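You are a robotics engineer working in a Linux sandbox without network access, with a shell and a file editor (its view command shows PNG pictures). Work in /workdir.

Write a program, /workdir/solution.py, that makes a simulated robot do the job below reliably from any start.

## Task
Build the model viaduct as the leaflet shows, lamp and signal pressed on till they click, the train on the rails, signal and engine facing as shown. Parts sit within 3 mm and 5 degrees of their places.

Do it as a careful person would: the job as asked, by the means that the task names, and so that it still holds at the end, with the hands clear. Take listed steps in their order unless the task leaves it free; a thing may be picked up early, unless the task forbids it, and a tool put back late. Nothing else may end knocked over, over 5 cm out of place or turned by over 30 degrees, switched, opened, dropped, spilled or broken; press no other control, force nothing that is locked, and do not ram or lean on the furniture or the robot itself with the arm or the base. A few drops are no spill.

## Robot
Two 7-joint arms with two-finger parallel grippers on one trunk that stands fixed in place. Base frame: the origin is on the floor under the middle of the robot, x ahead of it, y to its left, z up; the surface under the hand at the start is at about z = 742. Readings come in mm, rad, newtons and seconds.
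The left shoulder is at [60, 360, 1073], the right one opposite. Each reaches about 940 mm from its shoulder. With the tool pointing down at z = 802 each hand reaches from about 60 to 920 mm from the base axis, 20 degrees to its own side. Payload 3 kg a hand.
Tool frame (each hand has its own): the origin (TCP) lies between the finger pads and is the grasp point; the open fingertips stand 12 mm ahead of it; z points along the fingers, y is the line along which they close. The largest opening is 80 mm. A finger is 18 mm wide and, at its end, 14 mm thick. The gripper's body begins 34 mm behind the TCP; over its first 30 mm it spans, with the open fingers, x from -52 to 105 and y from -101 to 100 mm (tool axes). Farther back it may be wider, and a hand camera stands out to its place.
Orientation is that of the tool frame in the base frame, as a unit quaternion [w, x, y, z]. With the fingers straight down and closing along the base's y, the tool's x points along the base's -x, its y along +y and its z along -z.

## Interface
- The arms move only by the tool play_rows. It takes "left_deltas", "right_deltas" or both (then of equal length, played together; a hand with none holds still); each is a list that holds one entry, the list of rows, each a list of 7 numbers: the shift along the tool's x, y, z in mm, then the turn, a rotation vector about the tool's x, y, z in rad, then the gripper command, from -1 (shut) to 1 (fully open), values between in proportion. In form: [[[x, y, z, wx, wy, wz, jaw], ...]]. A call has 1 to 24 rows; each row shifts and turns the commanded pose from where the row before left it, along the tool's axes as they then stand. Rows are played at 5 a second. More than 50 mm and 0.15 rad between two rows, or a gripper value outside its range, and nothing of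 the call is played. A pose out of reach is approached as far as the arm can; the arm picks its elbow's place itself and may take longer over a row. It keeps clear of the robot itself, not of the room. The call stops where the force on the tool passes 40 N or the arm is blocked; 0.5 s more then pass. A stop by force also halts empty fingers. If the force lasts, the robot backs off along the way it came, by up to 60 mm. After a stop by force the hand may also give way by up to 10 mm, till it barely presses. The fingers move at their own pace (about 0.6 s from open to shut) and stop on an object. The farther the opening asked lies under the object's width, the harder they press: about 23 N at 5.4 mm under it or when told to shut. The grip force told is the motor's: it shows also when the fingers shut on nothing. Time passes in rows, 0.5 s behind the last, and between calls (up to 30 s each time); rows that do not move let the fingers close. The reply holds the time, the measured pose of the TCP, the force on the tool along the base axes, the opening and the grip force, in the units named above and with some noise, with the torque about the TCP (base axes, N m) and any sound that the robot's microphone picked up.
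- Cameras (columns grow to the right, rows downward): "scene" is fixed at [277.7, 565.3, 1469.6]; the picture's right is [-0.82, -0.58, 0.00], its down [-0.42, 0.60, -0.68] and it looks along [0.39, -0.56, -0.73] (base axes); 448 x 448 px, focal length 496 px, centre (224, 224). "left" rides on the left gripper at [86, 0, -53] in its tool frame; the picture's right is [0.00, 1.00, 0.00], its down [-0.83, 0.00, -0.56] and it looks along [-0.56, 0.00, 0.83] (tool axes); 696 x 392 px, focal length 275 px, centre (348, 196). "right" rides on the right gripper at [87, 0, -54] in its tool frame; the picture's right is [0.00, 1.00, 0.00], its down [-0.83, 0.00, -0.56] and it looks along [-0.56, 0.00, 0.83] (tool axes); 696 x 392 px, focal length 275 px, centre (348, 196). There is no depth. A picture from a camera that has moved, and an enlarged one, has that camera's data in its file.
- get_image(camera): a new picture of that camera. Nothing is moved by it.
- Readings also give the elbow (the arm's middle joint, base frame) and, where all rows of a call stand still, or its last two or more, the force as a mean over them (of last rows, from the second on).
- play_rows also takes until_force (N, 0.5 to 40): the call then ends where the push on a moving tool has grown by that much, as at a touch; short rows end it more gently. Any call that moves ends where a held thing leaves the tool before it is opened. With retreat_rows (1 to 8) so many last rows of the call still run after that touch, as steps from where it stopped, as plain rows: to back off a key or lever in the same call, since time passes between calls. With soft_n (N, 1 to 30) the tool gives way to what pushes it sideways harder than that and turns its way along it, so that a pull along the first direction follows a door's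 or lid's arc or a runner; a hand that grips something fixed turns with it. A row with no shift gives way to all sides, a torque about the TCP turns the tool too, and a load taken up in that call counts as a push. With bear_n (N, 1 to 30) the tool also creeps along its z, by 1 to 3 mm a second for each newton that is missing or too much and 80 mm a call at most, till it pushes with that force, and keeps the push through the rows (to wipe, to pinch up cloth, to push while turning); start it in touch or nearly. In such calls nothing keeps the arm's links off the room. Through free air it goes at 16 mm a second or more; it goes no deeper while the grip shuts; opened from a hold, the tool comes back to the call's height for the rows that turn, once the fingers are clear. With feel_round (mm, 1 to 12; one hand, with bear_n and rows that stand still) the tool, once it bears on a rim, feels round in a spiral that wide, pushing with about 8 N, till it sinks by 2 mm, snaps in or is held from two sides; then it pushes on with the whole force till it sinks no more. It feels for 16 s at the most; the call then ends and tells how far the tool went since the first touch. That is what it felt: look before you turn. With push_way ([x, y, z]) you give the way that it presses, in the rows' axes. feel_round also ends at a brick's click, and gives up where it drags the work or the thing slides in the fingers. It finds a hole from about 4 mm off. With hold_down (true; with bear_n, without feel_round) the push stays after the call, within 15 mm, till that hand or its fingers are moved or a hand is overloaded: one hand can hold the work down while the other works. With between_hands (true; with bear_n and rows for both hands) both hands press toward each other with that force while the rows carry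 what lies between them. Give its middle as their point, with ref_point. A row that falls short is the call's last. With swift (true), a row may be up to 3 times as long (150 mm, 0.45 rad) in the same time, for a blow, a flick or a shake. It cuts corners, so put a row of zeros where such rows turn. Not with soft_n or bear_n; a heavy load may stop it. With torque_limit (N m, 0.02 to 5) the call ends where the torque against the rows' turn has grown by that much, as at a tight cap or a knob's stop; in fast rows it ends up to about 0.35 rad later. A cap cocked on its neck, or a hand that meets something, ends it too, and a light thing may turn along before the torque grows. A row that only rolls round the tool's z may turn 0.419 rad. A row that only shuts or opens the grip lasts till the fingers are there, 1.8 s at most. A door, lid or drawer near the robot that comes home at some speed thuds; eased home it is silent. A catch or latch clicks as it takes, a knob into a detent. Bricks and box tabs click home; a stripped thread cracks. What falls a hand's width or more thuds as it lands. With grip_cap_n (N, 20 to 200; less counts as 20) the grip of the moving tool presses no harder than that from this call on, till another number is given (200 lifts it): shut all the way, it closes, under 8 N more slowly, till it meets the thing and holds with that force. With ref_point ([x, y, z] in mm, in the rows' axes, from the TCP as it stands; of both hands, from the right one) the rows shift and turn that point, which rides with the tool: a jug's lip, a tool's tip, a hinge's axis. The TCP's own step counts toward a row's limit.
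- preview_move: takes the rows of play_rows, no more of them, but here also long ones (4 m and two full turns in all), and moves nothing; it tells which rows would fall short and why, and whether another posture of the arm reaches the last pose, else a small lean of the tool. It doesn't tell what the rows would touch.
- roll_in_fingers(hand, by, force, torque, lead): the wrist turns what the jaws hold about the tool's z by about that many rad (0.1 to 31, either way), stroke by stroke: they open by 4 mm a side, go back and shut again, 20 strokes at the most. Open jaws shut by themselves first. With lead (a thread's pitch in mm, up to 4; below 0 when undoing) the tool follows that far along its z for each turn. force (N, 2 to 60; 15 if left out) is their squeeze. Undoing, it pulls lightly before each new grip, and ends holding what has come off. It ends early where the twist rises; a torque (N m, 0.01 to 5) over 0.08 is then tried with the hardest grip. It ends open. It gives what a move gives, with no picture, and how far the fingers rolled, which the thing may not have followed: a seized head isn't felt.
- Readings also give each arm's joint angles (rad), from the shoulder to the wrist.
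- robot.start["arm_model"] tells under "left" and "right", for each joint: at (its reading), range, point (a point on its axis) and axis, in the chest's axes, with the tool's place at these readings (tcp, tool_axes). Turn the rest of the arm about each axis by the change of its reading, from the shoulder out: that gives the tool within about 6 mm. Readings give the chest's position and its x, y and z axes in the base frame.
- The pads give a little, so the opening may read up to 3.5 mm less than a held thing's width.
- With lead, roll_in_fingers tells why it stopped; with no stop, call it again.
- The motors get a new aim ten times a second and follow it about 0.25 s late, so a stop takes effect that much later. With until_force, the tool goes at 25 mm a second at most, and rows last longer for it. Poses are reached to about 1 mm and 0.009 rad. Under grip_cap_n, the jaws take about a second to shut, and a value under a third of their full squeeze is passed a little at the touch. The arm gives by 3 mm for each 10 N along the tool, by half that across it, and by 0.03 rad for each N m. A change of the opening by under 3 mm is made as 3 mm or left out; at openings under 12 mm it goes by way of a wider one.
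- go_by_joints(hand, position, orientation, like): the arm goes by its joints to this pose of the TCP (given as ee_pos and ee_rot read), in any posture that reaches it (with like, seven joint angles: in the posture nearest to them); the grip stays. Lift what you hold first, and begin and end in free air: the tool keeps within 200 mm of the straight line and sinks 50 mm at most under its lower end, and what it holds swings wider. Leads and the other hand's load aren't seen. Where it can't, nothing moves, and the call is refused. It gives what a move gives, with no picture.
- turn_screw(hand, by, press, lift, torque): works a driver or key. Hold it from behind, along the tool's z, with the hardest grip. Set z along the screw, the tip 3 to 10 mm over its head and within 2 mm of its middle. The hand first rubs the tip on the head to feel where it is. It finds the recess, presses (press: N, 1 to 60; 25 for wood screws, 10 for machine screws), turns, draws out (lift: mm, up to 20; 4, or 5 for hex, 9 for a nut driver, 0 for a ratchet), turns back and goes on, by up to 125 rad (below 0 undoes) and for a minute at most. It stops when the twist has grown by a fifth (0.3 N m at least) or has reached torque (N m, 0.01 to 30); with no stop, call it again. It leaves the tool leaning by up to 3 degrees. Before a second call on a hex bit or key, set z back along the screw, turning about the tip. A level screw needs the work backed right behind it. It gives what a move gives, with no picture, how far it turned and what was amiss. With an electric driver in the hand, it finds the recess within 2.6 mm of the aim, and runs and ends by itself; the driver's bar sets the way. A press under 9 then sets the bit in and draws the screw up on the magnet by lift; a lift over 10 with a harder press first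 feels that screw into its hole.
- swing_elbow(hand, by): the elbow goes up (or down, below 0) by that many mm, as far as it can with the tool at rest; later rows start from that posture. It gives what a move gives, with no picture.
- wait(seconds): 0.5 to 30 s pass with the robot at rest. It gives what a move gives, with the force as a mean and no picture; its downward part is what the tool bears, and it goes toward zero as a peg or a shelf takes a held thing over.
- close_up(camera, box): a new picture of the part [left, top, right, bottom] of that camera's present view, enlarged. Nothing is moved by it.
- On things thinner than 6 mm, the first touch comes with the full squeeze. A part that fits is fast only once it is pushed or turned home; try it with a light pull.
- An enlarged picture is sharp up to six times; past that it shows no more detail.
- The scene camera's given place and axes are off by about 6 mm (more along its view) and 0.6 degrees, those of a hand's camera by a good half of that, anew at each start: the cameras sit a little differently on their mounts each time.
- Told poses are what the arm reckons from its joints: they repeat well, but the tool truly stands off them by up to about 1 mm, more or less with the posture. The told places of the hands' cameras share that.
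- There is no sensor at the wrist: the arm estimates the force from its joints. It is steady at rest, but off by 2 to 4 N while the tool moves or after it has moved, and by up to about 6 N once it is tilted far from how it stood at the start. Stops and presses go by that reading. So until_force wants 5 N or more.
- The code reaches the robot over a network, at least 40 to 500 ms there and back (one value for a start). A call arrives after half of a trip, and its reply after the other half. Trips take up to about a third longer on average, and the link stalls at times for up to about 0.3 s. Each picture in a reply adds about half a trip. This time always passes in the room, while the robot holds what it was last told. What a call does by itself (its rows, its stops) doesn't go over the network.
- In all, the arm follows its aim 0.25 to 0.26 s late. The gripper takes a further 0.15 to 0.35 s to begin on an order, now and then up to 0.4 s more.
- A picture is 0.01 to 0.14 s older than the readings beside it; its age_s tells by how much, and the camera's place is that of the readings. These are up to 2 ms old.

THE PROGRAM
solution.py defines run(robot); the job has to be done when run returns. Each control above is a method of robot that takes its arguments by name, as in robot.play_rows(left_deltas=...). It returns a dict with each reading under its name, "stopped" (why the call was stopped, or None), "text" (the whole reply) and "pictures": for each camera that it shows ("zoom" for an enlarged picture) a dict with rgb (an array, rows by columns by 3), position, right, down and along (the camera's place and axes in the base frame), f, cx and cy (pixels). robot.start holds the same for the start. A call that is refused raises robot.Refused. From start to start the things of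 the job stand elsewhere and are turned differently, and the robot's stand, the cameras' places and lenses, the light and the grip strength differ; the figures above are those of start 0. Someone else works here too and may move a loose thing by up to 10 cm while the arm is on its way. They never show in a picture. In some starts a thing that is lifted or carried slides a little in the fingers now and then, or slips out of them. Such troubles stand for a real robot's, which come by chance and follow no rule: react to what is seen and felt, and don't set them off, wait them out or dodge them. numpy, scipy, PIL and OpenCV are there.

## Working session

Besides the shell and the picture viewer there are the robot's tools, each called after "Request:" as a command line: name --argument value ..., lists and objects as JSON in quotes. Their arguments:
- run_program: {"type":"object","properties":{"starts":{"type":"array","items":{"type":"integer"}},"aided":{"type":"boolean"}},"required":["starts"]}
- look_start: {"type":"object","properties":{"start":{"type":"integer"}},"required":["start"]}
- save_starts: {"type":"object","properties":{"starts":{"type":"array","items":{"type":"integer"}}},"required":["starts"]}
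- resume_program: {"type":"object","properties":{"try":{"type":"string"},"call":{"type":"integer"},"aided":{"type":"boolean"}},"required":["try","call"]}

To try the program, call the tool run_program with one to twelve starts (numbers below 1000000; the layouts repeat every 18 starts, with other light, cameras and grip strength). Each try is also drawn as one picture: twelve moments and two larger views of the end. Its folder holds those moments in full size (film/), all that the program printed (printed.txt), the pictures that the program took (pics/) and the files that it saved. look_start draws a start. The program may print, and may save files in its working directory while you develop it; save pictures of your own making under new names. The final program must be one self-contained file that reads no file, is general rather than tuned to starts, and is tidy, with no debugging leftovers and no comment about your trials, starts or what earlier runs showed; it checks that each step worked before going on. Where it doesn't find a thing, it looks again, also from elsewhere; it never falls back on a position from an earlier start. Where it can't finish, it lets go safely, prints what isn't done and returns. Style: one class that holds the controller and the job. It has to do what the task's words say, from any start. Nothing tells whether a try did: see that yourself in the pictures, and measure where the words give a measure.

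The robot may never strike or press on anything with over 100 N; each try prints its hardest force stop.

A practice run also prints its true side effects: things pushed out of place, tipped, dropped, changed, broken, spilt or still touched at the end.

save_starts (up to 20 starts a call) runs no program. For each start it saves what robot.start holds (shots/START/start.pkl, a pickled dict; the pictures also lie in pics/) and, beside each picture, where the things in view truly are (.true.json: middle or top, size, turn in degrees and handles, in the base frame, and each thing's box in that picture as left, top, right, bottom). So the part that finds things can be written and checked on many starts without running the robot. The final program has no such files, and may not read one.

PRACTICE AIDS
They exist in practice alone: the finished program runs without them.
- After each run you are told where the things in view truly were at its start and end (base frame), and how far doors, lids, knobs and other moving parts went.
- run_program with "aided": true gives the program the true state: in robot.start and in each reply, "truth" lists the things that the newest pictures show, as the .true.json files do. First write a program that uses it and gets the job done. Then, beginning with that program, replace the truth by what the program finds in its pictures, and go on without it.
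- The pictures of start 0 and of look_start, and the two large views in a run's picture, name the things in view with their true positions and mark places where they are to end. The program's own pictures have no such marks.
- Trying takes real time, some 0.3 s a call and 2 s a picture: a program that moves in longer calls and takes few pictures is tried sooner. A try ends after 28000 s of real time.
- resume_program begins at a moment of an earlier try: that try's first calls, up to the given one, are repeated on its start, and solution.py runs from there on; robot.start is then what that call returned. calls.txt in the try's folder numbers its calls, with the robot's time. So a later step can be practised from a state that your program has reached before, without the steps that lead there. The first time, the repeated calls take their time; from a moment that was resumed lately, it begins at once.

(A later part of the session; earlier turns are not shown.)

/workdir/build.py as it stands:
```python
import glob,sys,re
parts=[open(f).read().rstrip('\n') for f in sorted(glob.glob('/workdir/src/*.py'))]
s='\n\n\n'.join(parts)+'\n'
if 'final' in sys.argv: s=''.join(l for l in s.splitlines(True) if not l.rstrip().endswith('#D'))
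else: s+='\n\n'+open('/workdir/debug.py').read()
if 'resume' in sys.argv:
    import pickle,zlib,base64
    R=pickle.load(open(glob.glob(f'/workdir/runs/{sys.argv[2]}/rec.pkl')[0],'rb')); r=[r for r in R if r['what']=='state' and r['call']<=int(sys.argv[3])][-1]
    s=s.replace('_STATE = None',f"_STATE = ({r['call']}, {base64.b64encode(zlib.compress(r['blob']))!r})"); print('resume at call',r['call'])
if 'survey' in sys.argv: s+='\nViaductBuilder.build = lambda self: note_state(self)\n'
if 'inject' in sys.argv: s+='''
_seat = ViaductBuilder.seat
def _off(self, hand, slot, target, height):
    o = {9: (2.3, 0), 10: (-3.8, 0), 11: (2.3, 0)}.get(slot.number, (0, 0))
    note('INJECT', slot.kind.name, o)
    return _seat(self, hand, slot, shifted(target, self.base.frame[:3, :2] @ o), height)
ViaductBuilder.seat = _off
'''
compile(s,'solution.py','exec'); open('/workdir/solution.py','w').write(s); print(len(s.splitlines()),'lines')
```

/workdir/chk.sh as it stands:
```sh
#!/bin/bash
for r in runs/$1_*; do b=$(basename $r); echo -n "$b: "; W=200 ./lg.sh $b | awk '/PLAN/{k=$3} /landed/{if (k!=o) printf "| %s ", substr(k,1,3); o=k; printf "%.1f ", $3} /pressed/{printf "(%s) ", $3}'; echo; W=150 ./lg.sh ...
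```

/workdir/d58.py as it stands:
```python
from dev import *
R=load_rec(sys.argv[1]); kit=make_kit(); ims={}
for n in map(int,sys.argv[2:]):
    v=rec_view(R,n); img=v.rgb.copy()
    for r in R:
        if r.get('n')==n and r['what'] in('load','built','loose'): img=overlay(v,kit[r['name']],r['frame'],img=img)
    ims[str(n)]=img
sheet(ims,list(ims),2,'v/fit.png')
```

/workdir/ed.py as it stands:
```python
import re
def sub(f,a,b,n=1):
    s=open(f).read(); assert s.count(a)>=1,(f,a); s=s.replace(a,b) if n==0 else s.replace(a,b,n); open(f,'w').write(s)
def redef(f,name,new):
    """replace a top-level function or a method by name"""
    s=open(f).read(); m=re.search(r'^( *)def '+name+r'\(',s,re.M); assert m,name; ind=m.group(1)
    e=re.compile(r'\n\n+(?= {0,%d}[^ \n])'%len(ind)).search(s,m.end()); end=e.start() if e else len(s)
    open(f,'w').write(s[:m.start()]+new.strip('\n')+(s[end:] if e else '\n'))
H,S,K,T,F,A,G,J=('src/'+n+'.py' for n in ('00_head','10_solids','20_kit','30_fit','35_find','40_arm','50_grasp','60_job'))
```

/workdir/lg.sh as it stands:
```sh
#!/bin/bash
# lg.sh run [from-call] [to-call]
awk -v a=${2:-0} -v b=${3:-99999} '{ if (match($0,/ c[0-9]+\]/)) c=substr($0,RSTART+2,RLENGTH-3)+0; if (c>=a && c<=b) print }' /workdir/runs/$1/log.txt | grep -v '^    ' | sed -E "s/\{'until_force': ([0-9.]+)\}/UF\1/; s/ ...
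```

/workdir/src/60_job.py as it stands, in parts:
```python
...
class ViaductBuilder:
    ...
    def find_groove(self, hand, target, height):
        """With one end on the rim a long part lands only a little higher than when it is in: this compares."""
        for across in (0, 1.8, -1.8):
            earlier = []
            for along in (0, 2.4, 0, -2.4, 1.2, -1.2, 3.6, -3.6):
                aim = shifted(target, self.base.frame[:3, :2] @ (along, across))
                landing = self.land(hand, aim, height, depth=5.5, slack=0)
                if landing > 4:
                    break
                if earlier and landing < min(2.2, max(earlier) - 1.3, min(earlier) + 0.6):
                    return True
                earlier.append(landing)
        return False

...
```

Request:
run_program --starts '[80,81,82,83,84,85,86]'

```text
start 80: the program ran to its end; ended at 1301 s after 554 calls; force stops 0; side effects: none; picture: runs/039_start80/film.png
truly, at the start (base frame, mm): scenic river base middle [687.0, -72.0, 750.0], turned -88.0 degrees; tall brick abutment middle [826.0, 270.0, 789.0], turned -125.0 degrees; brick pier middle [784.0, 175.0, 771.0], turned -43.0 degrees; long brick parapet middle [692.0, -307.0, 751.0], turned -112.0 degrees; tall brick abutment middle [697.0, 125.0, 789.0], turned 70.0 degrees; brick pier middle [746.0, 247.0, 771.0], turned 59.0 degrees; long brick parapet middle [853.0, -357.0, 751.0], turned -178.0 degrees; brick arch middle [574.0, 260.0, 762.0], turned -84.0 degrees; brick arch middle [516.0, 166.0, 761.0], turned 147.0 degrees; brick arch middle [655.0, 220.0, 762.0], turned -44.0 degrees; viaduct deck middle [572.0, -105.0, 753.0], turned 88.0 degrees; railway track middle [526.0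, -355.0, 748.0], turned -113.0 degrees; model steam engine middle [802.0, -70.0, 762.0], turned 8.0 degrees; model coal wagon middle [770.0, -273.0, 756.0], turned 35.0 degrees; model lineside hut middle [635.0, 124.0, 757.0], turned 29.0 degrees; model lamp post middle [777.0, -406.0, 748.0], turned -75.0 degrees
truly, at the end (base frame, mm): scenic river base middle [687.0, -72.0, 750.0], turned -88.0 degrees; tall brick abutment middle [690.0, -178.0, 799.0], turned -88.0 degrees; brick pier middle [687.0, -37.0, 781.0], turned -88.0 degrees; long brick parapet middle [710.0, -71.0, 860.0], turned -88.0 degrees; tall brick abutment middle [685.0, 34.0, 799.0], turned 92.0 degrees; brick pier middle [689.0, -107.0, 781.0], turned -88.0 degrees; long brick parapet middle [667.0, -72.0, 860.0], turned -89.0 degrees; brick arch middle [688.0, -72.0, 826.0], turned -89.0 degrees; brick arch middle [686.0, -2.0, 826.0], turned 92.0 degrees; brick arch middle [690.0, -142.0, 826.0], turned -89.0 degrees; viaduct deck middle [689.0, -71.0, 852.0], turned -89.0 degrees; railway track middle [689.0, -71.0, 858.0], turned -89.0 degrees; model steam engine middle [690.0, -106.0, 881.0], turned -89.0 degrees; model coal wagon middle [688.0, -35.0, 875.0], turned 92.0 degrees; model lineside hut middle [641.0, -3.0, 767.0], turned 92.0 degrees; model lamp post middle [708.0, 32.0, 881.0], turned 92.0 degrees

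start 81: the program ran to its end; ended at 1283 s after 564 calls; force stops 0; side effects: none; picture: runs/039_start81/film.png
truly, at the start (base frame, mm): scenic river base middle [743.0, -65.0, 750.0], turned -90.0 degrees; tall brick abutment middle [885.0, 247.0, 789.0], turned 54.0 degrees; brick pier middle [768.0, 134.0, 771.0], turned -102.0 degrees; long brick parapet middle [674.0, -361.0, 751.0], turned 93.0 degrees; tall brick abutment middle [741.0, 210.0, 789.0], turned -154.0 degrees; brick pier middle [819.0, 213.0, 771.0], turned 159.0 degrees; long brick parapet middle [786.0, -406.0, 751.0], turned -173.0 degrees; brick arch middle [571.0, 252.0, 761.0], turned -9.0 degrees; brick arch middle [651.0, 157.0, 762.0], turned -31.0 degrees; brick arch middle [714.0, 294.0, 762.0], turned -169.0 degrees; viaduct deck middle [632.0, -43.0, 753.0], turned -93.0 degrees; railway track middle [618.0, -307.0, 748.0], turned -83.0 degrees; model steam engine middle [850.0, -169.0, 762.0], turned 113.0 degrees; model coal wagon middle [809.0, -256.0, 756.0], turned 173.0 degrees; model lineside hut middle [563.0, 105.0, 757.0], turned -111.0 degrees; model lamp post middle [734.0, -248.0, 748.0], turned -62.0 degrees
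truly, at the end (base frame, mm): scenic river base middle [743.0, -65.0, 750.0], turned -90.0 degrees; tall brick abutment middle [744.0, -171.0, 799.0], turned -90.0 degrees; brick pier middle [744.0, -100.0, 781.0], turned -90.0 degrees; long brick parapet middle [722.0, -65.0, 860.0], turned 90.0 degrees; tall brick abutment middle [743.0, 41.0, 799.0], turned 90.0 degrees; brick pier middle [744.0, -30.0, 781.0], turned 90.0 degrees; long brick parapet middle [765.0, -65.0, 860.0], turned -90.0 degrees; brick arch middle [743.0, -135.0, 826.0], turned -90.0 degrees; brick arch middle [743.0, 4.0, 826.0], turned 90.0 degrees; brick arch middle [743.0, -65.0, 826.0], turned 90.0 degrees; viaduct deck middle [743.0, -65.0, 852.0], turned -90.0 degrees; railway track middle [744.0, -65.0, 858.0], turned -90.0 degrees; model steam engine middle [744.0, -101.0, 881.0], turned -90.0 degrees; model coal wagon middle [744.0, -28.0, 875.0], turned 90.0 degrees; model lineside hut middle [700.0, 5.0, 767.0], turned 90.0 degrees; model lamp post middle [765.0, 38.0, 881.0], turned 90.0 degrees

start 82: the program ran to its end; ended at 1467 s after 574 calls; force stops 0; side effects: none; picture: runs/039_start82/film.png
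truly, at the start (base frame, mm): scenic river base middle [787.0, -58.0, 750.0], turned 83.0 degrees; tall brick abutment middle [913.0, 295.0, 788.0], turned -153.0 degrees; brick pier middle [842.0, 252.0, 771.0], turned 14.0 degrees; long brick parapet middle [673.0, -385.0, 751.0], turned 93.0 degrees; tall brick abutment middle [789.0, 137.0, 789.0], turned 111.0 degrees; brick pier middle [753.0, 207.0, 771.0], turned -23.0 degrees; long brick parapet middle [700.0, -330.0, 751.0], turned -90.0 degrees; brick arch middle [560.0, 204.0, 761.0], turned 179.0 degrees; brick arch middle [705.0, 138.0, 762.0], turned -166.0 degrees; brick arch middle [741.0, 281.0, 762.0], turned 159.0 degrees; viaduct deck middle [632.0, -50.0, 753.0], turned -85.0 degrees; railway track middle [617.0, -326.0, 748.0], turned -87.0 degrees; model steam engine middle [830.0, -344.0, 762.0], turned 115.0 degrees; model coal wagon middle [760.0, -324.0, 756.0], turned 123.0 degrees; model lineside hut middle [659.0, 230.0, 757.0], turned 93.0 degrees; model lamp post middle [796.0, -260.0, 748.0], turned 90.0 degrees
truly, at the end (base frame, mm): scenic river base middle [787.0, -58.0, 750.0], turned 83.0 degrees; tall brick abutment middle [775.0, -163.0, 799.0], turned -97.0 degrees; brick pier middle [791.0, -23.0, 781.0], turned 83.0 degrees; long brick parapet middle [808.0, -62.0, 860.0], turned -97.0 degrees; tall brick abutment middle [799.0, 47.0, 799.0], turned 83.0 degrees; brick pier middle [783.0, -93.0, 781.0], turned -97.0 degrees; long brick parapet middle [765.0, -56.0, 860.0], turned 83.0 degrees; brick arch middle [778.0, -128.0, 826.0], turned -97.0 degrees; brick arch middle [795.0, 11.0, 826.0], turned -97.0 degrees; brick arch middle [787.0, -58.0, 826.0],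 turned -97.0 degrees; viaduct deck middle [786.0, -59.0, 852.0], turned 83.0 degrees; railway track middle [786.0, -59.0, 858.0], turned 83.0 degrees; model steam engine middle [790.0, -23.0, 881.0], turned 83.0 degrees; model coal wagon middle [782.0, -94.0, 875.0], turned 83.0 degrees; model lineside hut middle [822.0, -133.0, 767.0], turned 83.0 degrees; model lamp post middle [752.0, -159.0, 881.0], turned -98.0 degrees

start 83: the program ran to its end; ended at 1142 s after 516 calls; force stops 0; side effects: none; picture: runs/039_start83/film.png
truly, at the start (base frame, mm): scenic river base middle [685.0, 95.0, 750.0], turned -95.0 degrees; tall brick abutment middle [664.0, 299.0, 789.0], turned -167.0 degrees; brick pier middle [735.0, 304.0, 771.0], turned -170.0 degrees; long brick parapet middle [605.0, -68.0, 751.0], turned 0.0 degrees; tall brick abutment middle [803.0, 287.0, 789.0], turned -146.0 degrees; brick pier middle [768.0, 388.0, 771.0], turned -71.0 degrees; long brick parapet middle [639.0, -200.0, 751.0], turned -28.0 degrees; brick arch middle [511.0, 430.0, 762.0], turned 71.0 degrees; brick arch middle [572.0, 354.0, 762.0], turned 0.0 degrees; brick arch middle [680.0, 383.0, 762.0], turned -46.0 degrees; viaduct deck middle [563.0, 85.0, 753.0], turned -90.0 degrees; railway track middle [511.0, -192.0, 747.0], turned -101.0 degrees; model steam engine middle [808.0, -295.0, 761.0], turned -113.0 degrees; model coal wagon middle [803.0, -113.0, 756.0], turned -99.0 degrees; model lineside hut middle [796.0, -52.0, 757.0], turned -126.0 degrees; model lamp post middle [575.0, -106.0, 748.0], turned 118.0 degrees
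truly, at the end (base frame, mm): scenic river base middle [686.0, 95.0, 750.0], turned -95.0 degrees; tall brick abutment middle [677.0, -11.0, 799.0], turned -95.0 degrees; brick pier middle [683.0, 60.0, 781.0], turned -95.0 degrees; long brick parapet middle [664.0, 98.0, 860.0], turned -95.0 degrees; tall brick abutment middle [695.0, 200.0, 799.0], turned 85.0 degrees; brick pier middle [689.0, 129.0, 781.0], turned -95.0 degrees; long brick parapet middle [708.0, 94.0, 860.0], turned -95.0 degrees; brick arch middle [686.0, 95.0, 826.0], turned -95.0 degrees; brick arch middle [692.0, 165.0, 826.0], turned -95.0 degrees; brick arch middle [680.0, 25.0, 826.0], turned -95.0 degrees; viaduct deck middle [686.0, 96.0, 852.0], turned -95.0 degrees; railway track middle [686.0, 95.0, 858.0], turned -95.0 degrees; model steam engine middle [682.0, 59.0, 881.0], turned -95.0 degrees; model coal wagon middle [689.0, 130.0, 875.0], turned -94.0 degrees; model lineside hut middle [648.0, 168.0, 767.0], turned -95.0 degrees; model lamp post middle [716.0, 197.0, 881.0], turned 85.0 degrees

start 84: the program ran to its end; ended at 1218 s after 546 calls; force stops 0; side effects: none; picture: runs/039_start84/film.png
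truly, at the start (base frame, mm): scenic river base middle [735.0, 5.0, 750.0], turned -90.0 degrees; tall brick abutment middle [515.0, 302.0, 755.0], turned 5.0 degrees; brick pier middle [750.0, 322.0, 771.0], turned -126.0 degrees; long brick parapet middle [665.0, -266.0, 751.0], turned -93.0 degrees; tall brick abutment middle [691.0, 185.0, 789.0], turned 136.0 degrees; brick pier middle [788.0, 253.0, 771.0], turned -101.0 degrees; long brick parapet middle [793.0, -234.0, 751.0], turned -4.0 degrees; brick arch middle [819.0, 184.0, 762.0], turned -5.0 degrees; brick arch middle [602.0, 208.0, 762.0], turned 126.0 degrees; brick arch middle [678.0, 273.0, 762.0], turned -96.0 degrees; viaduct deck middle [613.0, -16.0, 753.0], turned -94.0 degrees; railway track middle [608.0, -270.0, 748.0], turned -92.0 degrees; model steam engine middle [848.0, -162.0, 762.0], turned -47.0 degrees; model coal wagon middle [765.0, -371.0, 756.0], turned -103.0 degrees; model lineside hut middle [815.0, 337.0, 757.0], turned 94.0 degrees; model lamp post middle [830.0, -333.0, 748.0], turned 77.0 degrees
truly, at the end (base frame, mm): scenic river base middle [735.0, 5.0, 750.0], turned -90.0 degrees; tall brick abutment middle [736.0, -101.0, 799.0], turned -89.0 degrees; brick pier middle [735.0, 40.0, 781.0], turned -89.0 degrees; long brick parapet middle [758.0, 6.0, 860.0], turned -89.0 degrees; tall brick abutment middle [735.0, 111.0, 799.0], turned 91.0 degrees; brick pier middle [736.0, -30.0, 781.0], turned 91.0 degrees; long brick parapet middle [714.0, 5.0, 860.0], turned -89.0 degrees; brick arch middle [735.0, 75.0, 826.0], turned 91.0 degrees; brick arch middle [736.0, -65.0, 826.0], turned 91.0 degrees; brick arch middle [736.0, 5.0, 826.0], turned 91.0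 degrees; viaduct deck middle [736.0, 5.0, 852.0], turned -89.0 degrees; railway track middle [736.0, 6.0, 858.0], turned -89.0 degrees; model steam engine middle [737.0, -30.0, 881.0], turned -89.0 degrees; model coal wagon middle [736.0, 40.0, 875.0], turned -89.0 degrees; model lineside hut middle [691.0, 74.0, 767.0], turned 91.0 degrees; model lamp post middle [756.0, 109.0, 881.0], turned 95.0 degrees

start 85: the program ran to its end; ended at 1221 s after 497 calls; force stops 0; side effects: none; picture: runs/039_start85/film.png
truly, at the start (base frame, mm): scenic river base middle [642.0, 31.0, 750.0], turned -93.0 degrees; tall brick abutment middle [777.0, 396.0, 789.0], turned 108.0 degrees; brick pier middle [637.0, 399.0, 771.0], turned 79.0 degrees; long brick parapet middle [558.0, -230.0, 751.0], turned -89.0 degrees; tall brick abutment middle [769.0, 334.0, 789.0], turned 7.0 degrees; brick pier middle [719.0, 241.0, 771.0], turned -4.0 degrees; long brick parapet middle [658.0, -277.0, 751.0], turned -73.0 degrees; brick arch middle [517.0, 348.0, 762.0], turned -99.0 degrees; brick arch middle [593.0, 225.0, 762.0], turned 31.0 degrees; brick arch middle [622.0, 322.0, 762.0], turned -128.0 degrees; viaduct deck middle [520.0, 25.0, 753.0], turned -90.0 degrees; railway track middle [515.0, -216.0, 748.0], turned -90.0 degrees; model steam engine middle [752.0, 63.0, 762.0], turned 4.0 degrees; model coal wagon middle [804.0, -315.0, 755.0], turned 115.0 degrees; model lineside hut middle [691.0, 296.0, 757.0], turned 103.0 degrees; model lamp post middle [673.0, -149.0, 748.0], turned 133.0 degrees
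truly, at the end (base frame, mm): scenic river base middle [642.0, 31.0, 750.0], turned -93.0 degrees; tall brick abutment middle [648.0, 137.0, 799.0], turned 87.0 degrees; brick pier middle [644.0, 66.0, 781.0], turned -93.0 degrees; long brick parapet middle [621.0, 32.0, 860.0], turned -92.0 degrees; tall brick abutment middle [637.0, -75.0, 799.0], turned -93.0 degrees; brick pier middle [640.0, -4.0, 781.0], turned -93.0 degrees; long brick parapet middle [664.0, 30.0, 860.0], turned 88.0 degrees; brick arch middle [639.0, -39.0, 826.0], turned 87.0 degrees; brick arch middle [642.0, 31.0, 826.0], turned -93.0 degrees; brick arch middle [646.0, 101.0, 826.0], turned 87.0 degrees; viaduct deck middle [642.0, 31.0, 852.0], turned -93.0 degrees; railway track middle [643.0, 31.0, 858.0], turned -93.0 degrees; model steam engine middle [641.0, -5.0, 881.0], turned -93.0 degrees; model coal wagon middle [644.0, 66.0, 875.0], turned -93.0 degrees; model lineside hut middle [602.0, 104.0, 767.0], turned -93.0 degrees; model lamp post middle [669.0, 133.0, 881.0], turned 88.0 degrees

start 86: the program ran to its end; ended at 1201 s after 500 calls; force stops 0; side effects: none; picture: runs/039_start86/film.png
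truly, at the start (base frame, mm): scenic river base middle [718.0, -116.0, 750.0], turned -91.0 degrees; tall brick abutment middle [880.0, 234.0, 789.0], turned -121.0 degrees; brick pier middle [608.0, 128.0, 771.0], turned 135.0 degrees; long brick parapet middle [670.0, -356.0, 751.0], turned -87.0 degrees; tall brick abutment middle [758.0, 177.0, 789.0], turned 5.0 degrees; brick pier middle [721.0, 70.0, 771.0], turned 146.0 degrees; long brick parapet middle [700.0, -380.0, 751.0], turned -90.0 degrees; brick arch middle [582.0, 208.0, 762.0], turned 54.0 degrees; brick arch middle [816.0, 106.0, 762.0], turned -83.0 degrees; brick arch middle [689.0, 150.0, 762.0], turned -48.0 degrees; viaduct deck middle [598.0, -111.0, 753.0], turned -87.0 degrees; railway track middle [577.0, -347.0, 748.0], turned 62.0 degrees; model steam engine middle [833.0, -79.0, 762.0], turned 9.0 degrees; model coal wagon middle [769.0, -437.0, 756.0], turned 122.0 degrees; model lineside hut middle [790.0, 238.0, 757.0], turned -46.0 degrees; model lamp post middle [773.0, -371.0, 748.0], turned -132.0 degrees
truly, at the end (base frame, mm): scenic river base middle [718.0, -116.0, 750.0], turned -91.0 degrees; tall brick abutment middle [717.0, -221.0, 799.0], turned -91.0 degrees; brick pier middle [719.0, -80.0, 781.0], turned -91.0 degrees; long brick parapet middle [740.0, -115.0, 860.0], turned 89.0 degrees; tall brick abutment middle [720.0, -9.0, 799.0], turned 89.0 degrees; brick pier middle [718.0, -150.0, 781.0], turned 89.0 degrees; long brick parapet middle [696.0, -114.0, 860.0], turned -91.0 degrees; brick arch middle [719.0, -45.0, 826.0], turned -91.0 degrees; brick arch middle [719.0, -115.0, 826.0], turned -91.0 degrees; brick arch middle [718.0, -185.0, 826.0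], turned -91.0 degrees; viaduct deck middle [718.0, -115.0, 852.0], turned -91.0 degrees; railway track middle [719.0, -115.0, 858.0], turned 89.0 degrees; model steam engine middle [719.0, -150.0, 881.0], turned -91.0 degrees; model coal wagon middle [719.0, -79.0, 875.0], turned -91.0 degrees; model lineside hut middle [675.0, -45.0, 767.0], turned 89.0 degrees; model lamp post middle [742.0, -12.0, 881.0], turned 89.0 degrees
```

```bash
cd /workdir; ./chk.sh 039; for r in runs/039_*; do b=$(basename $r); echo -n "${b:9}: "; W=200 ./lg.sh $b | awk '/PLAN/{k=$3; n=1; l=$10} /play/{if (match($0,/t=[0-9]+ \[[^]]*\]/)) {s=substr($0,RSTART,RLENGTH); gsub(/[]\[]/," ",s); m=split(s,a," "); z=a[4]}} /landed/{if (k=="parapet") {if (n) printf "| lean %s ", l; n=0; c++; if (c<14) printf "%.1f(%.1f) ", $3, z-870}} /MISHAP/{if (k=="parapet") {printf "M "; c=0}}'; echo; cat $r/printed.txt; done; cat judge.py
```

```text
039_start80: | abu -0.2 -0.5 | pie 0.6 -0.0 | hut 1.6 | arc -0.0 0.2 0.3 | dec -0.2 | tra 0.2 2.5 0.3 | par -3.0 -3.0 -3.6 -3.5 -4.6 -1.0 1.7 -1.3 | lam 1.8 (True) | sig 0.6 (True) | wag 0.0 | eng 0.2 
[c57] MISHAP the deck slipped out of the fingers
[c75] closely deck [ 550.7 -120.4 767.3] 4 [0.0, 0.84] <554.0,-119.0,746.0 yaw130.7 tilt6.1>
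[c101] MISHAP the abutment slipped out of the fingers
[c120] closely abutment [847.8 194.9 789.5] 4 [0.0, 0.69] <847.2,194.7,743.7 yaw-161.9 tilt0.5>
039_start81: | abu 0.0 1.1 | pie 0.4 -0.1 | hut -0.8 | arc 0.2 0.1 0.1 | dec 0.4 | tra -0.8 1.6 -1.2 | par -0.5 3.0 0.2 2.7 0.2 2.9 2.9 2.6 1.6 2.8 0.5 -0.6 2.0 -0.6 | lam 1.2 (True) | sig 0.2 (True) | wag 0.9 | eng -0.8 
[c55] closely track [ 618.3 -308.3 748. ] 4 [0.0, 0.74] <617.0,-307.0,742.2 yaw-82.9 tilt6.9>
[c65] closely wagon [ 808.2 -256.1 755.5] 4 [0.0, 0.52] <808.2,-255.6,745.2 yaw173.0 tilt1.7>
[c502] closely track [744.2 -65.8 858.4] 4 [0.0, 0.64, 0.56] <742.3,-65.0,853.6 yaw-90.1 tilt0.3>
[c563] closely wagon [743.4 -29. 876. ] 4 [0.0, 0.45, 0.42] <742.7,-28.7,862.6 yaw-90.1 tilt0.5>
039_start82: | abu 0.3 0.7 | pie 0.3 0.3 | hut 1.6 | arc 0.2 -1.2 -0.3 | dec 0.1 | tra 0.6 2.2 0.6 | par 1.6 3.4 3.1 4.5 1.3 2.7 0.9 0.7 2.3 1.8 0.5 | lam 0.8 (True) | sig 0.6 (True) | wag 0.8 | eng -0.3 
[c177] MISHAP the hut is not where it was
[c528] MISHAP the engine does not sit right
[c529] closely engine [790.6 -21.4 879.7] 0 [0.0] None
[c569] closely engine [790.9 -22.8 882.5] 4 [0.0, 0.47, 0.39] <791.1,-22.3,863.2 yaw83.1 tilt0.5>
039_start83: | abu 5.9 5.8 0.5 0.9 | pie -0.2 -0.4 | hut 1.1 | arc -0.2 -0.6 0.2 | dec -0.7 | tra 1.4 2.7 1.4 1.8 1.3 | par 1.4 3.2 1.6 0.6 2.7 0.2 | lam 0.6 (True) | sig 1.4 (True) | wag 0.6 | eng -0.3 
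039_start84: | abu 0.7 0.9 | pie -0.5 -0.0 | hut -0.5 | arc -0.5 -0.8 -0.3 | dec -0.7 | tra -0.7 2.0 -0.6 | par -1.3 1.3 -1.4 -0.6 2.3 -0.7 | lam -0.4 (True) | sig 0.5 (True) | wag -0.2 | eng -0.3 
[c57] closely abutment [500.1 301.4 756.9] 4 [0.0, 0.61] <561.8,305.7,755.0 yaw-179.9 tilt89.3>
[c223] MISHAP the fingers missed the arch
[c241] closely arch [712.2 316.9 762.2] 4 [0.0, 0.65] <713.0,316.9,743.5 yaw82.8 tilt1.0>
[c544] closely wagon [736. 39.5 875.4] 4 [0.0, 0.54, 0.35] <735.0,41.4,862.4 yaw-89.4 tilt0.6>
039_start85: | abu 1.2 0.0 | pie -0.1 0.0 | hut 0.0 | arc 0.3 0.1 -0.4 | dec -0.3 | tra -0.5 1.0 -0.4 | par -0.9 2.0 -0.9 -1.3 1.2 -1.8 | lam -0.2 (True) | sig 1.7 (True) | wag 0.3 | eng 0.1 
039_start86: | abu 1.1 0.5 | pie 0.1 0.2 | hut -0.8 | arc -0.8 -0.2 0.4 | dec -0.5 | tra -0.4 3.0 -0.3 | par -1.9 0.0 -1.5 -0.4 2.2 -0.6 | lam 0.8 (True) | sig 3.2 (True) | wag 0.6 | eng 0.1 
[c194] MISHAP the arch is not where it was
80: | lean 1 -3.0(8.3) -3.0(8.3) -3.6(7.7) -3.5(7.8) -4.6(6.7) | lean 1 -1.0(6.0) 1.7(8.7) -1.3(5.7) 
81: | lean 1 -0.5(7.1) 3.0(10.6) 0.2(7.8) 2.7(10.3) 0.2(7.8) 2.9(10.5) 2.9(10.5) 2.6(10.2) 1.6(9.2) 2.8(10.4) 0.5(8.1) | lean 2 -0.6(7.9) 2.0(10.6) 
82: | lean 2 1.6(7.3) 3.4(9.1) 3.1(8.8) 4.5(10.2) 1.3(7.0) 2.7(8.4) 0.9(6.6) | lean 2 0.7(7.4) 2.3(9.0) 1.8(8.5) 0.5(7.2) 
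83: | lean 1 1.4(5.6) 3.2(7.4) 1.6(5.8) | lean 1 0.6(7.7) 2.7(9.8) 0.2(7.3) 
84: | lean 2 -1.3(6.3) 1.3(8.9) -1.4(6.2) | lean 2 -0.6(5.7) 2.3(8.6) -0.7(5.6) 
85: | lean 0 -0.9(4.8) 2.0(7.7) -0.9(4.8) | lean 0 -1.3(6.6) 1.2(9.1) -1.8(6.1) 
86: | lean 15 -1.9(7.3) 0.0(9.2) -1.5(7.7) | lean 1 -0.4(5.9) 2.2(8.5) -0.6(5.7) 
"""judge.py < pasted 'truly, at the end' lines: errors of each listed part against its place on the base"""
import re,sys,numpy as np
P={'tall brick abutment':[((-106,0,49),180),((106,0,49),0)],'brick pier':[((-35,0,31),None),((35,0,31),None)],'model lineside hut':[((-70,-44,17),None)],
'brick arch':[((x,0,76),None) for x in(-70,0,70)],'viaduct deck':[((0,0,102),0)],'railway track':[((0,0,108),None)],'long brick parapet':[((0,y,110),None) for y in(-21.5,21.5)],
'model lamp post':[((-103,21.5,131),'any')],'model railway signal':[((99,21.5,132),0)],'model coal wagon':[((-36,0,125),None)],'model steam engine':[((36,0,131),0)]}
for l in sys.stdin:
    T=[(n.strip(),np.array(eval(p)),float(a)) for n,p,a in re.findall(r'([a-z ]+) middle (\[[^\]]+\]), turned (-?[\d.]+)',l)]
    if not T: continue
    _,b,ba=[t for t in T if 'base' in t[0]][0]; c,s=np.cos(np.radians(ba)),np.sin(np.radians(ba)); R=np.array([[c,s,0],[-s,c,0],[0,0,1]]); out=[]
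    for n,p,a in T:
        if n not in P: continue
        q=R@(p-b); e,h=min(((np.linalg.norm(q-at),h) for at,h in P[n]),key=lambda x:x[0])
        da=0 if h=='any' else (a-ba+90)%180-90 if h is None else (a-ba-h+180)%360-180
        out.append((e,da,n.split()[-1]))
    print(len(out),'worst mm %.1f %s'%(max(out)[0],max(out)[2]),'worst deg %.0f'%max(abs(o[1]) for o in out))
```

View /workdir/runs/039_start82/film.png

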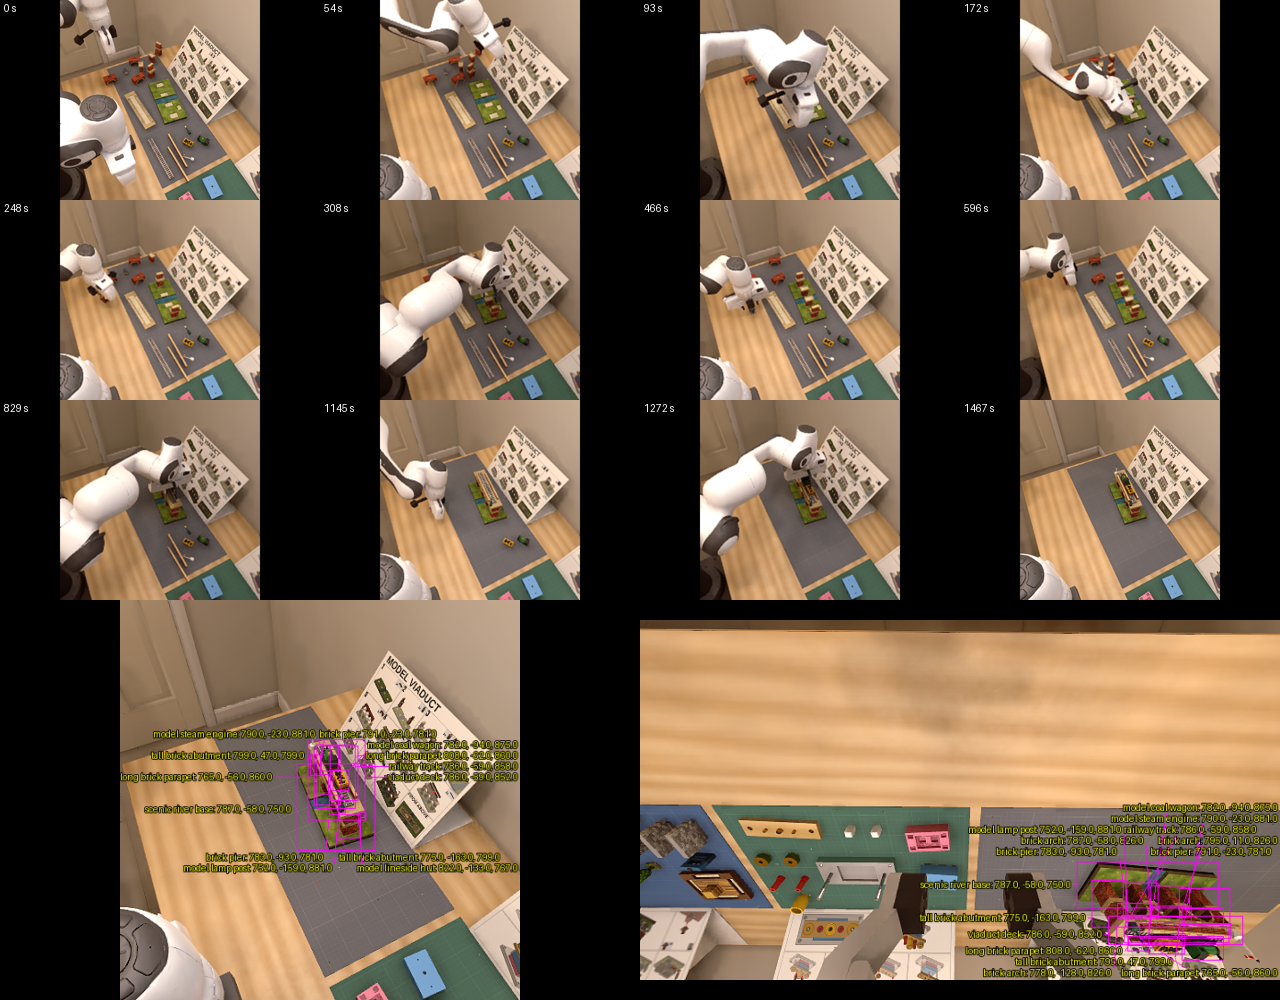

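```bash
cd /workdir; cat src/00_head.py; sed -n 296,382p src/60_job.py
```

```text
"""Builds the model viaduct: finds the parts with the hand cameras and puts them in, step by step."""
from collections import Counter
from contextlib import suppress
from functools import cache, partial
from itertools import combinations, islice, product
from types import SimpleNamespace

import cv2
import numpy as np
from scipy import ndimage
from scipy.optimize import least_squares
from scipy.spatial import ConvexHull, cKDTree
from scipy.spatial.transform import Rotation

TABLE_Z = 742.0
X, Y, Z = np.eye(3)
ELBOW_UP = np.array([0.0, 0.2, 0.0, 1.9, 0.0, 1.0, 0.0])
STRETCHED_ELBOW = 0.47


# ---------------------------------------------------------------- poses (4 x 4, mm)

def pose(position=(0, 0, 0), rotation=None):
    out = np.eye(4)
    out[:3, 3] = position
    if rotation is not None:
        out[:3, :3] = rotation
    return out


def turn(axis, degrees):
    return Rotation.from_rotvec(np.asarray(axis, float) * np.radians(degrees)).as_matrix()


def inverse(frame):
    return pose(-frame[:3, :3].T @ frame[:3, 3], frame[:3, :3].T)


def apply(frame, points):
    return np.asarray(points, float) @ frame[:3, :3].T + frame[:3, 3]


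def shifted(frame, shift):
    return pose(frame[:3, 3] + shift, frame[:3, :3])


def twisted(frame, twist, about):
    """The frame turned by the rotation vector twist[3:] about a point, then shifted by twist[:3]."""
    rotation = Rotation.from_rotvec(twist[3:]).as_matrix()
    return pose(about + twist[:3] - rotation @ about, rotation) @ frame


def rotation_between(a, b):
    """Rotation vector that takes frame a's axes to frame b's."""
    return Rotation.from_matrix(b[:3, :3] @ a[:3, :3].T).as_rotvec()


def twist_between(a, b):
    """Shift and rotation vector that take frame a to frame b."""
    return np.r_[b[:3, 3] - a[:3, 3], rotation_between(a, b)]


def angle_between(a, b):
    return np.degrees(np.linalg.norm(rotation_between(a, b)))


def unit(vectors):
    return vectors / np.maximum(np.linalg.norm(vectors, axis=-1, keepdims=True), 1e-9)


def upright_like(frame, other):
    """The frame turned about its own z to head the way the other does."""
    x = other[:3, 0] @ frame[:3, :3]
    return frame @ pose(rotation=turn(Z, np.degrees(np.arctan2(x[1], x[0]))))


def nearest_on_way(poses, frame):
    """The pose on the way through the poses that is nearest to the frame."""
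    weight = np.repeat([1.0, 30.0], 3)
    candidates = []
    for a, b in zip(poses, poses[1:]):
        row, done = twist_between(a, b) * weight, twist_between(a, frame) * weight
        part = row * np.clip(row @ done / max(row @ row, 1e-9), 0, 1)
        candidates.append((np.linalg.norm(done - part), twisted(a, part / weight, a[:3, 3])))
    return min(candidates, key=lambda item: item[0])[1]
        return views

    def find_bench(self):
        """Finds the mat and, roughly, the base."""
        for hand, x, y in (('left', 680, 0), ('right', 720, 0), ('left', 620, 120), ('right', 620, -120)):
            views = self.views_from(hand, [((x, y, TABLE_Z), 0, 18, 440)], 1)
            layer = cache(partial(plan_layer, views, BENCH))
            found = search(views, layer, BENCH, self.base.kind, self.base.kind.rests[:1], [], count=2)
            sureness, _, frame = max(found, key=lambda item: item[0], default=(0, None, None))
            note('bench', sureness, frame) #D
            if sureness > 0.2:
                self.base.frame = frame
                self.mat = find_mat(layer, BENCH)
                self.fixtures = find_leaflets(layer, BENCH, self.mat)
                return
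        raise RuntimeError('the base is nowhere to be seen')

    def sweep(self, hand, swing=0):
        """Pictures from above of the hand's half of the mat, in a near and a far row."""
        near, right, far, left = self.mat
        ys = (right + left) / 2 + SIDE[hand] * np.array([0.04, 0.25, 0.46]) * (left - right)
        spots = [((near + 55, y, TABLE_Z), swing, 14, 400) for y in ys]
        spots += [((far - 70, y, TABLE_Z), swing + 180, 5, 420) for y in ys[::-1]]
        return self.views_from(hand, spots, 1.7)

    def calibrate_camera(self, hand):
        """Learns from looks at the base how the camera sits on its mount; gives the slanted and the upright looks."""
        for swing in (0, 20, -20):
            spots = [(self.base.frame[:3, 3], SIDE[hand] * heading + swing, slant, distance)
                     for heading, slant, distance in ((0, 34, 330), (-70, 34, 300), (-20, 15, 280), (50, 45, 290))]
            slanted, above = self.views_from(hand, spots, 1.6), self.sweep(hand, swing)
            error, frame, misfit = calibrate(slanted + above, self.base.kind, self.base.frame, (14, 7, 3))
            note('calibrate', hand, len(slanted), len(above), error[:3, 3], misfit, frame) #D
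            if misfit < 1.6:
                self.mount_error[hand] = error
                self.grey[hand] = np.median([view.grey for view in above or slanted], axis=0)
                for view in slanted + above:
                    view.camera = view.camera @ error
                self.base.frame = right_way_round(slanted, self.base.kind, frame)
                return slanted, above
            self.find_bench()
        raise RuntimeError('the base cannot be measured')

    def survey(self):
        self.find_bench()
        slanted, above = (left + right for left, right in zip(*map(self.calibrate_camera, HANDS)))
        self.find_all(above, above + slanted)
        self.follow_hints(0)
        if self.lost():
            self.search_in(self.sweep('left', 25) + self.sweep('right', 25), BENCH)
        note_world(self) #D

    def find_all(self, above, views):
        layer = cache(partial(plan_layer, above, BENCH))
        self.mat = find_mat(layer, BENCH)
        leaflets = find_leaflets(layer, BENCH, self.mat)
        area = self.mat + (-110, -50, 50, 50)
        layer = cache(partial(plan_layer, above, area))
        self.find_lost(views, layer, area, usual=True)
        self.find_lost(views, layer, area)
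        self.fixtures = np.vstack([leaflets, find_strangers(above, self.things(), self.mat)])

    def find_lost(self, views, layer, area, usual=False, level=TABLE_Z):
        """Searches the pictures for parts never seen, lying in their usual way, or for all lost parts, lying in any.

        Matches that are too poor to rely on are kept as hints.
        """
        for large in (True, False):
            lost = [part for part in self.lost() if (part.kind.name in ('deck', 'arch', 'track')) == large
                    and (part.last_seen is None or not usual)]
            found = []
            for name in sorted({part.kind.name for part in lost}):
                kind = self.kit[name]
                rests = [rest for rest in kind.rests if not usual or (rest[2, 2] > 0.9) != (name in POSTS)]
                wanted = sum(part.kind is kind for part in lost)
                found += search(views, layer, area, kind, rests, self.things(), level, 2 + wanted)
            found = [(sureness - 0.07 * self.times_fooled(kind, frame), kind, frame) for sureness, kind, frame in found]
            for sureness, kind, frame in sorted(found, key=lambda item: -item[0]):
                part = next((part for part in lost if part.kind is kind and part.frame is None), None)
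                if part and not overlaps(kind, frame, self.things()):
                    if sureness > (SURE + 0.1 * (kind.radius > 70) if usual else VERY_SURE + 0.15):
                        near = best_views(views, frame[:3, 3], 4)
                        part.frame = settle_lengthwise(near, kind, frame, self.things())[0]
                        note('found', kind.name, sureness, part.frame) #D
                    else:
                        self.hints.append((sureness, kind, frame))
```

```bash
cd /workdir; export OMP_NUM_THREADS=1 OPENBLAS_NUM_THREADS=1; for s in 80 81 82; do W=150 ./lg.sh 039_start$s | grep -E "(loose|load|built) v[0-9]+ parapet" | head -10; echo; done; python d58.py 039_start81 $(W=150 ./lg.sh 039_start81 | grep -E "(loose|load|built) v[0-9]+ parapet" | head -4 | awk '{print substr($3,2)}')
```

```text
[c334] loose v92 parapet 1.02 <692.9,-306.4,741.5 yaw67.9 tilt0.9> d [-0. -1. -1.2] [0.6 0.1 0.1]
[c341] load v93 parapet 0.78 <656.0,-122.0,874.3 yaw91.6 tilt0.1> d [ 0.2 1.7 -4.8] [-0. 0.1 0.1]
[c344] load v94 parapet 0.71 <709.9,-71.5,861.6 yaw91.5 tilt0.2> d [ 0. 0.1 -0. ] [ 0.2 0. -0. ]
[c366] built v95 parapet 0.89 <710.6,-72.3,849.7 yaw91.4 tilt0.6> d [ 0.7 -1.4 -1.1] [ 0.7 -0. 0.3]
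[c368] loose v96 parapet 0.98 <853.6,-357.8,740.9 yaw1.8 tilt0.9> d [-0.1 -0.6 -0.9] [ 0. -0.4 -0. ]
[c375] load v97 parapet 0.74 <612.8,-123.6,879.0 yaw91.5 tilt0.3> d [0.6 0.3 0. ] [0. 0.3 0.1]
[c378] load v98 parapet 0.74 <667.0,-74.2,862.5 yaw91.5 tilt0.3> d [ 0.1 -0.2 1.1] [ 0.3 -0.1 -0. ]
[c392] built v99 parapet 0.79 <667.2,-72.0,849.5 yaw91.9 tilt0.8> d [-0. 0.5 -1.6] [0.6 0. 0.6]
[c465] built v112 parapet 0.87 <668.4,-72.4,850.9 yaw-88.5 tilt0.1> d [-0. 0. -1.8] [ 0.2 -0.6 -0.1]
[c465] built v113 parapet 0.69 <711.1,-71.6,851.7 yaw-88.4 tilt1.0> d [-0.2 -0.4 -0.4] [-0.2 0.1 -0.1]

[c319] loose v85 parapet 0.86 <785.1,-407.2,743.5 yaw7.0 tilt1.4> d [ 3.9 -0.7 1.4] [0.1 0.4 0. ]
[c325] load v86 parapet 0.60 <709.2,-114.1,879.5 yaw90.1 tilt1.1> d [0.9 0.5 0. ] [ 1.5 -0. 0. ]
[c328] load v87 parapet 0.62 <763.2,-65.8,862.1 yaw90.2 tilt0.5> d [-0.2 -0. 0.3] [-0.1 0.1 0.2]
[c374] built v88 parapet 0.95 <764.7,-64.8,851.3 yaw90.2 tilt0.5> d [-0. 0.4 -0.3] [ 0.3 -0.1 0.1]
[c376] loose v89 parapet 0.97 <674.2,-362.1,743.9 yaw92.7 tilt1.7> d [ 1. -1.6 0.8] [-0.9 0. 0.1]
[c383] load v90 parapet 0.64 <666.8,-114.3,879.0 yaw90.3 tilt1.5> d [ 0.9 0.4 -1.6] [1.6 0.2 0.1]
[c386] load v91 parapet 0.38 <721.1,-66.2,862.7 yaw90.2 tilt1.0> d [ 0.1 -0.3 0. ] [-0.8 0. -0.1]
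[c400] built v92 parapet 0.82 <721.9,-64.9,851.3 yaw89.7 tilt0.2> d [-0.1 0.2 -0.2] [ 0.2 -0. -0.4]
[c488] built v107 parapet 0.66 <722.1,-65.9,851.5 yaw-90.4 tilt0.5> d [ 0. -0.1 -1.1] [ 0. -0.8 -0.2]
[c488] built v108 parapet 0.65 <765.2,-65.7,851.5 yaw-90.0 tilt0.4> d [ 0.3 0.2 -0.9] [ 0.4 -0.1 0.2]

[c326] loose v80 parapet 0.79 <701.3,-329.8,743.5 yaw90.1 tilt2.3> d [-0.4 -0.4 0.9] [0.4 0.2 0.1]
[c333] load v81 parapet 0.60 <704.2,-96.0,883.5 yaw-96.3 tilt3.0> d [0.4 1.4 1.5] [ 2.6 -0.4 0.2]
[c336] load v82 parapet 0.30 <766.1,-54.5,863.8 yaw-96.5 tilt0.6> d [-0.2 -0.2 0. ] [-0.2 -0.1 -0. ]
[c366] built v83 parapet 0.89 <764.3,-54.5,852.2 yaw-96.3 tilt0.2> d [-1.2 0.2 0.2] [-0. 0.1 -0.4]
[c369] loose v84 parapet 0.78 <673.7,-385.6,743.3 yaw92.7 tilt2.1> d [-0.5 -1. 1.1] [ 0.2 0.2 -0. ]
[c376] load v85 parapet 0.39 <748.5,-103.7,881.9 yaw-96.1 tilt0.7> d [-0.4 -0. -0. ] [0.5 0.1 0.2]
[c379] load v86 parapet 0.45 <807.4,-60.0,863.6 yaw-96.5 tilt0.5> d [-0. -0.4 -0. ] [-0.6 0.3 0.1]
[c397] built v87 parapet 0.84 <808.4,-60.5,852.3 yaw-96.8 tilt0.3> d [ 1.2 -1.4 0.1] [-0.2 0.2 -0.4]
[c489] built v103 parapet 0.72 <764.9,-55.7,853.8 yaw83.4 tilt1.6> d [-0.3 -0.1 0.7] [ 0.1 -1.1 0.1]
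[c489] built v102 parapet 0.72 <807.6,-60.9,853.8 yaw83.7 tilt1.2> d [-0.2 -0.3 0.3] [ 0.6 -0.3 0.4]
```

View /workdir/v/fit.png

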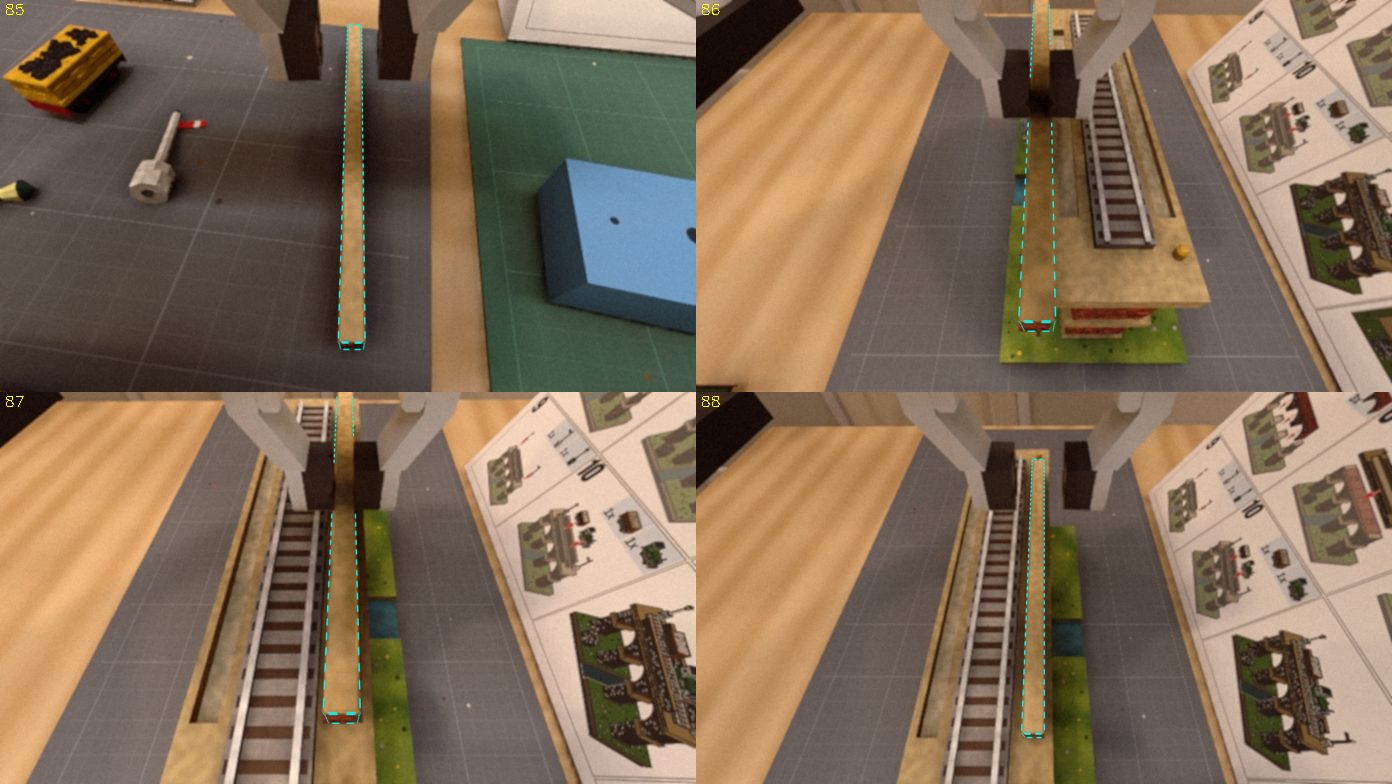

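```bash
cd /workdir; python - <<'E'
from ed import *
sub(J,"min(earlier) + 0.6):","min(earlier) + 0.8):")
E
python build.py; cp -r src src_040
```

```text
2665 lines
```

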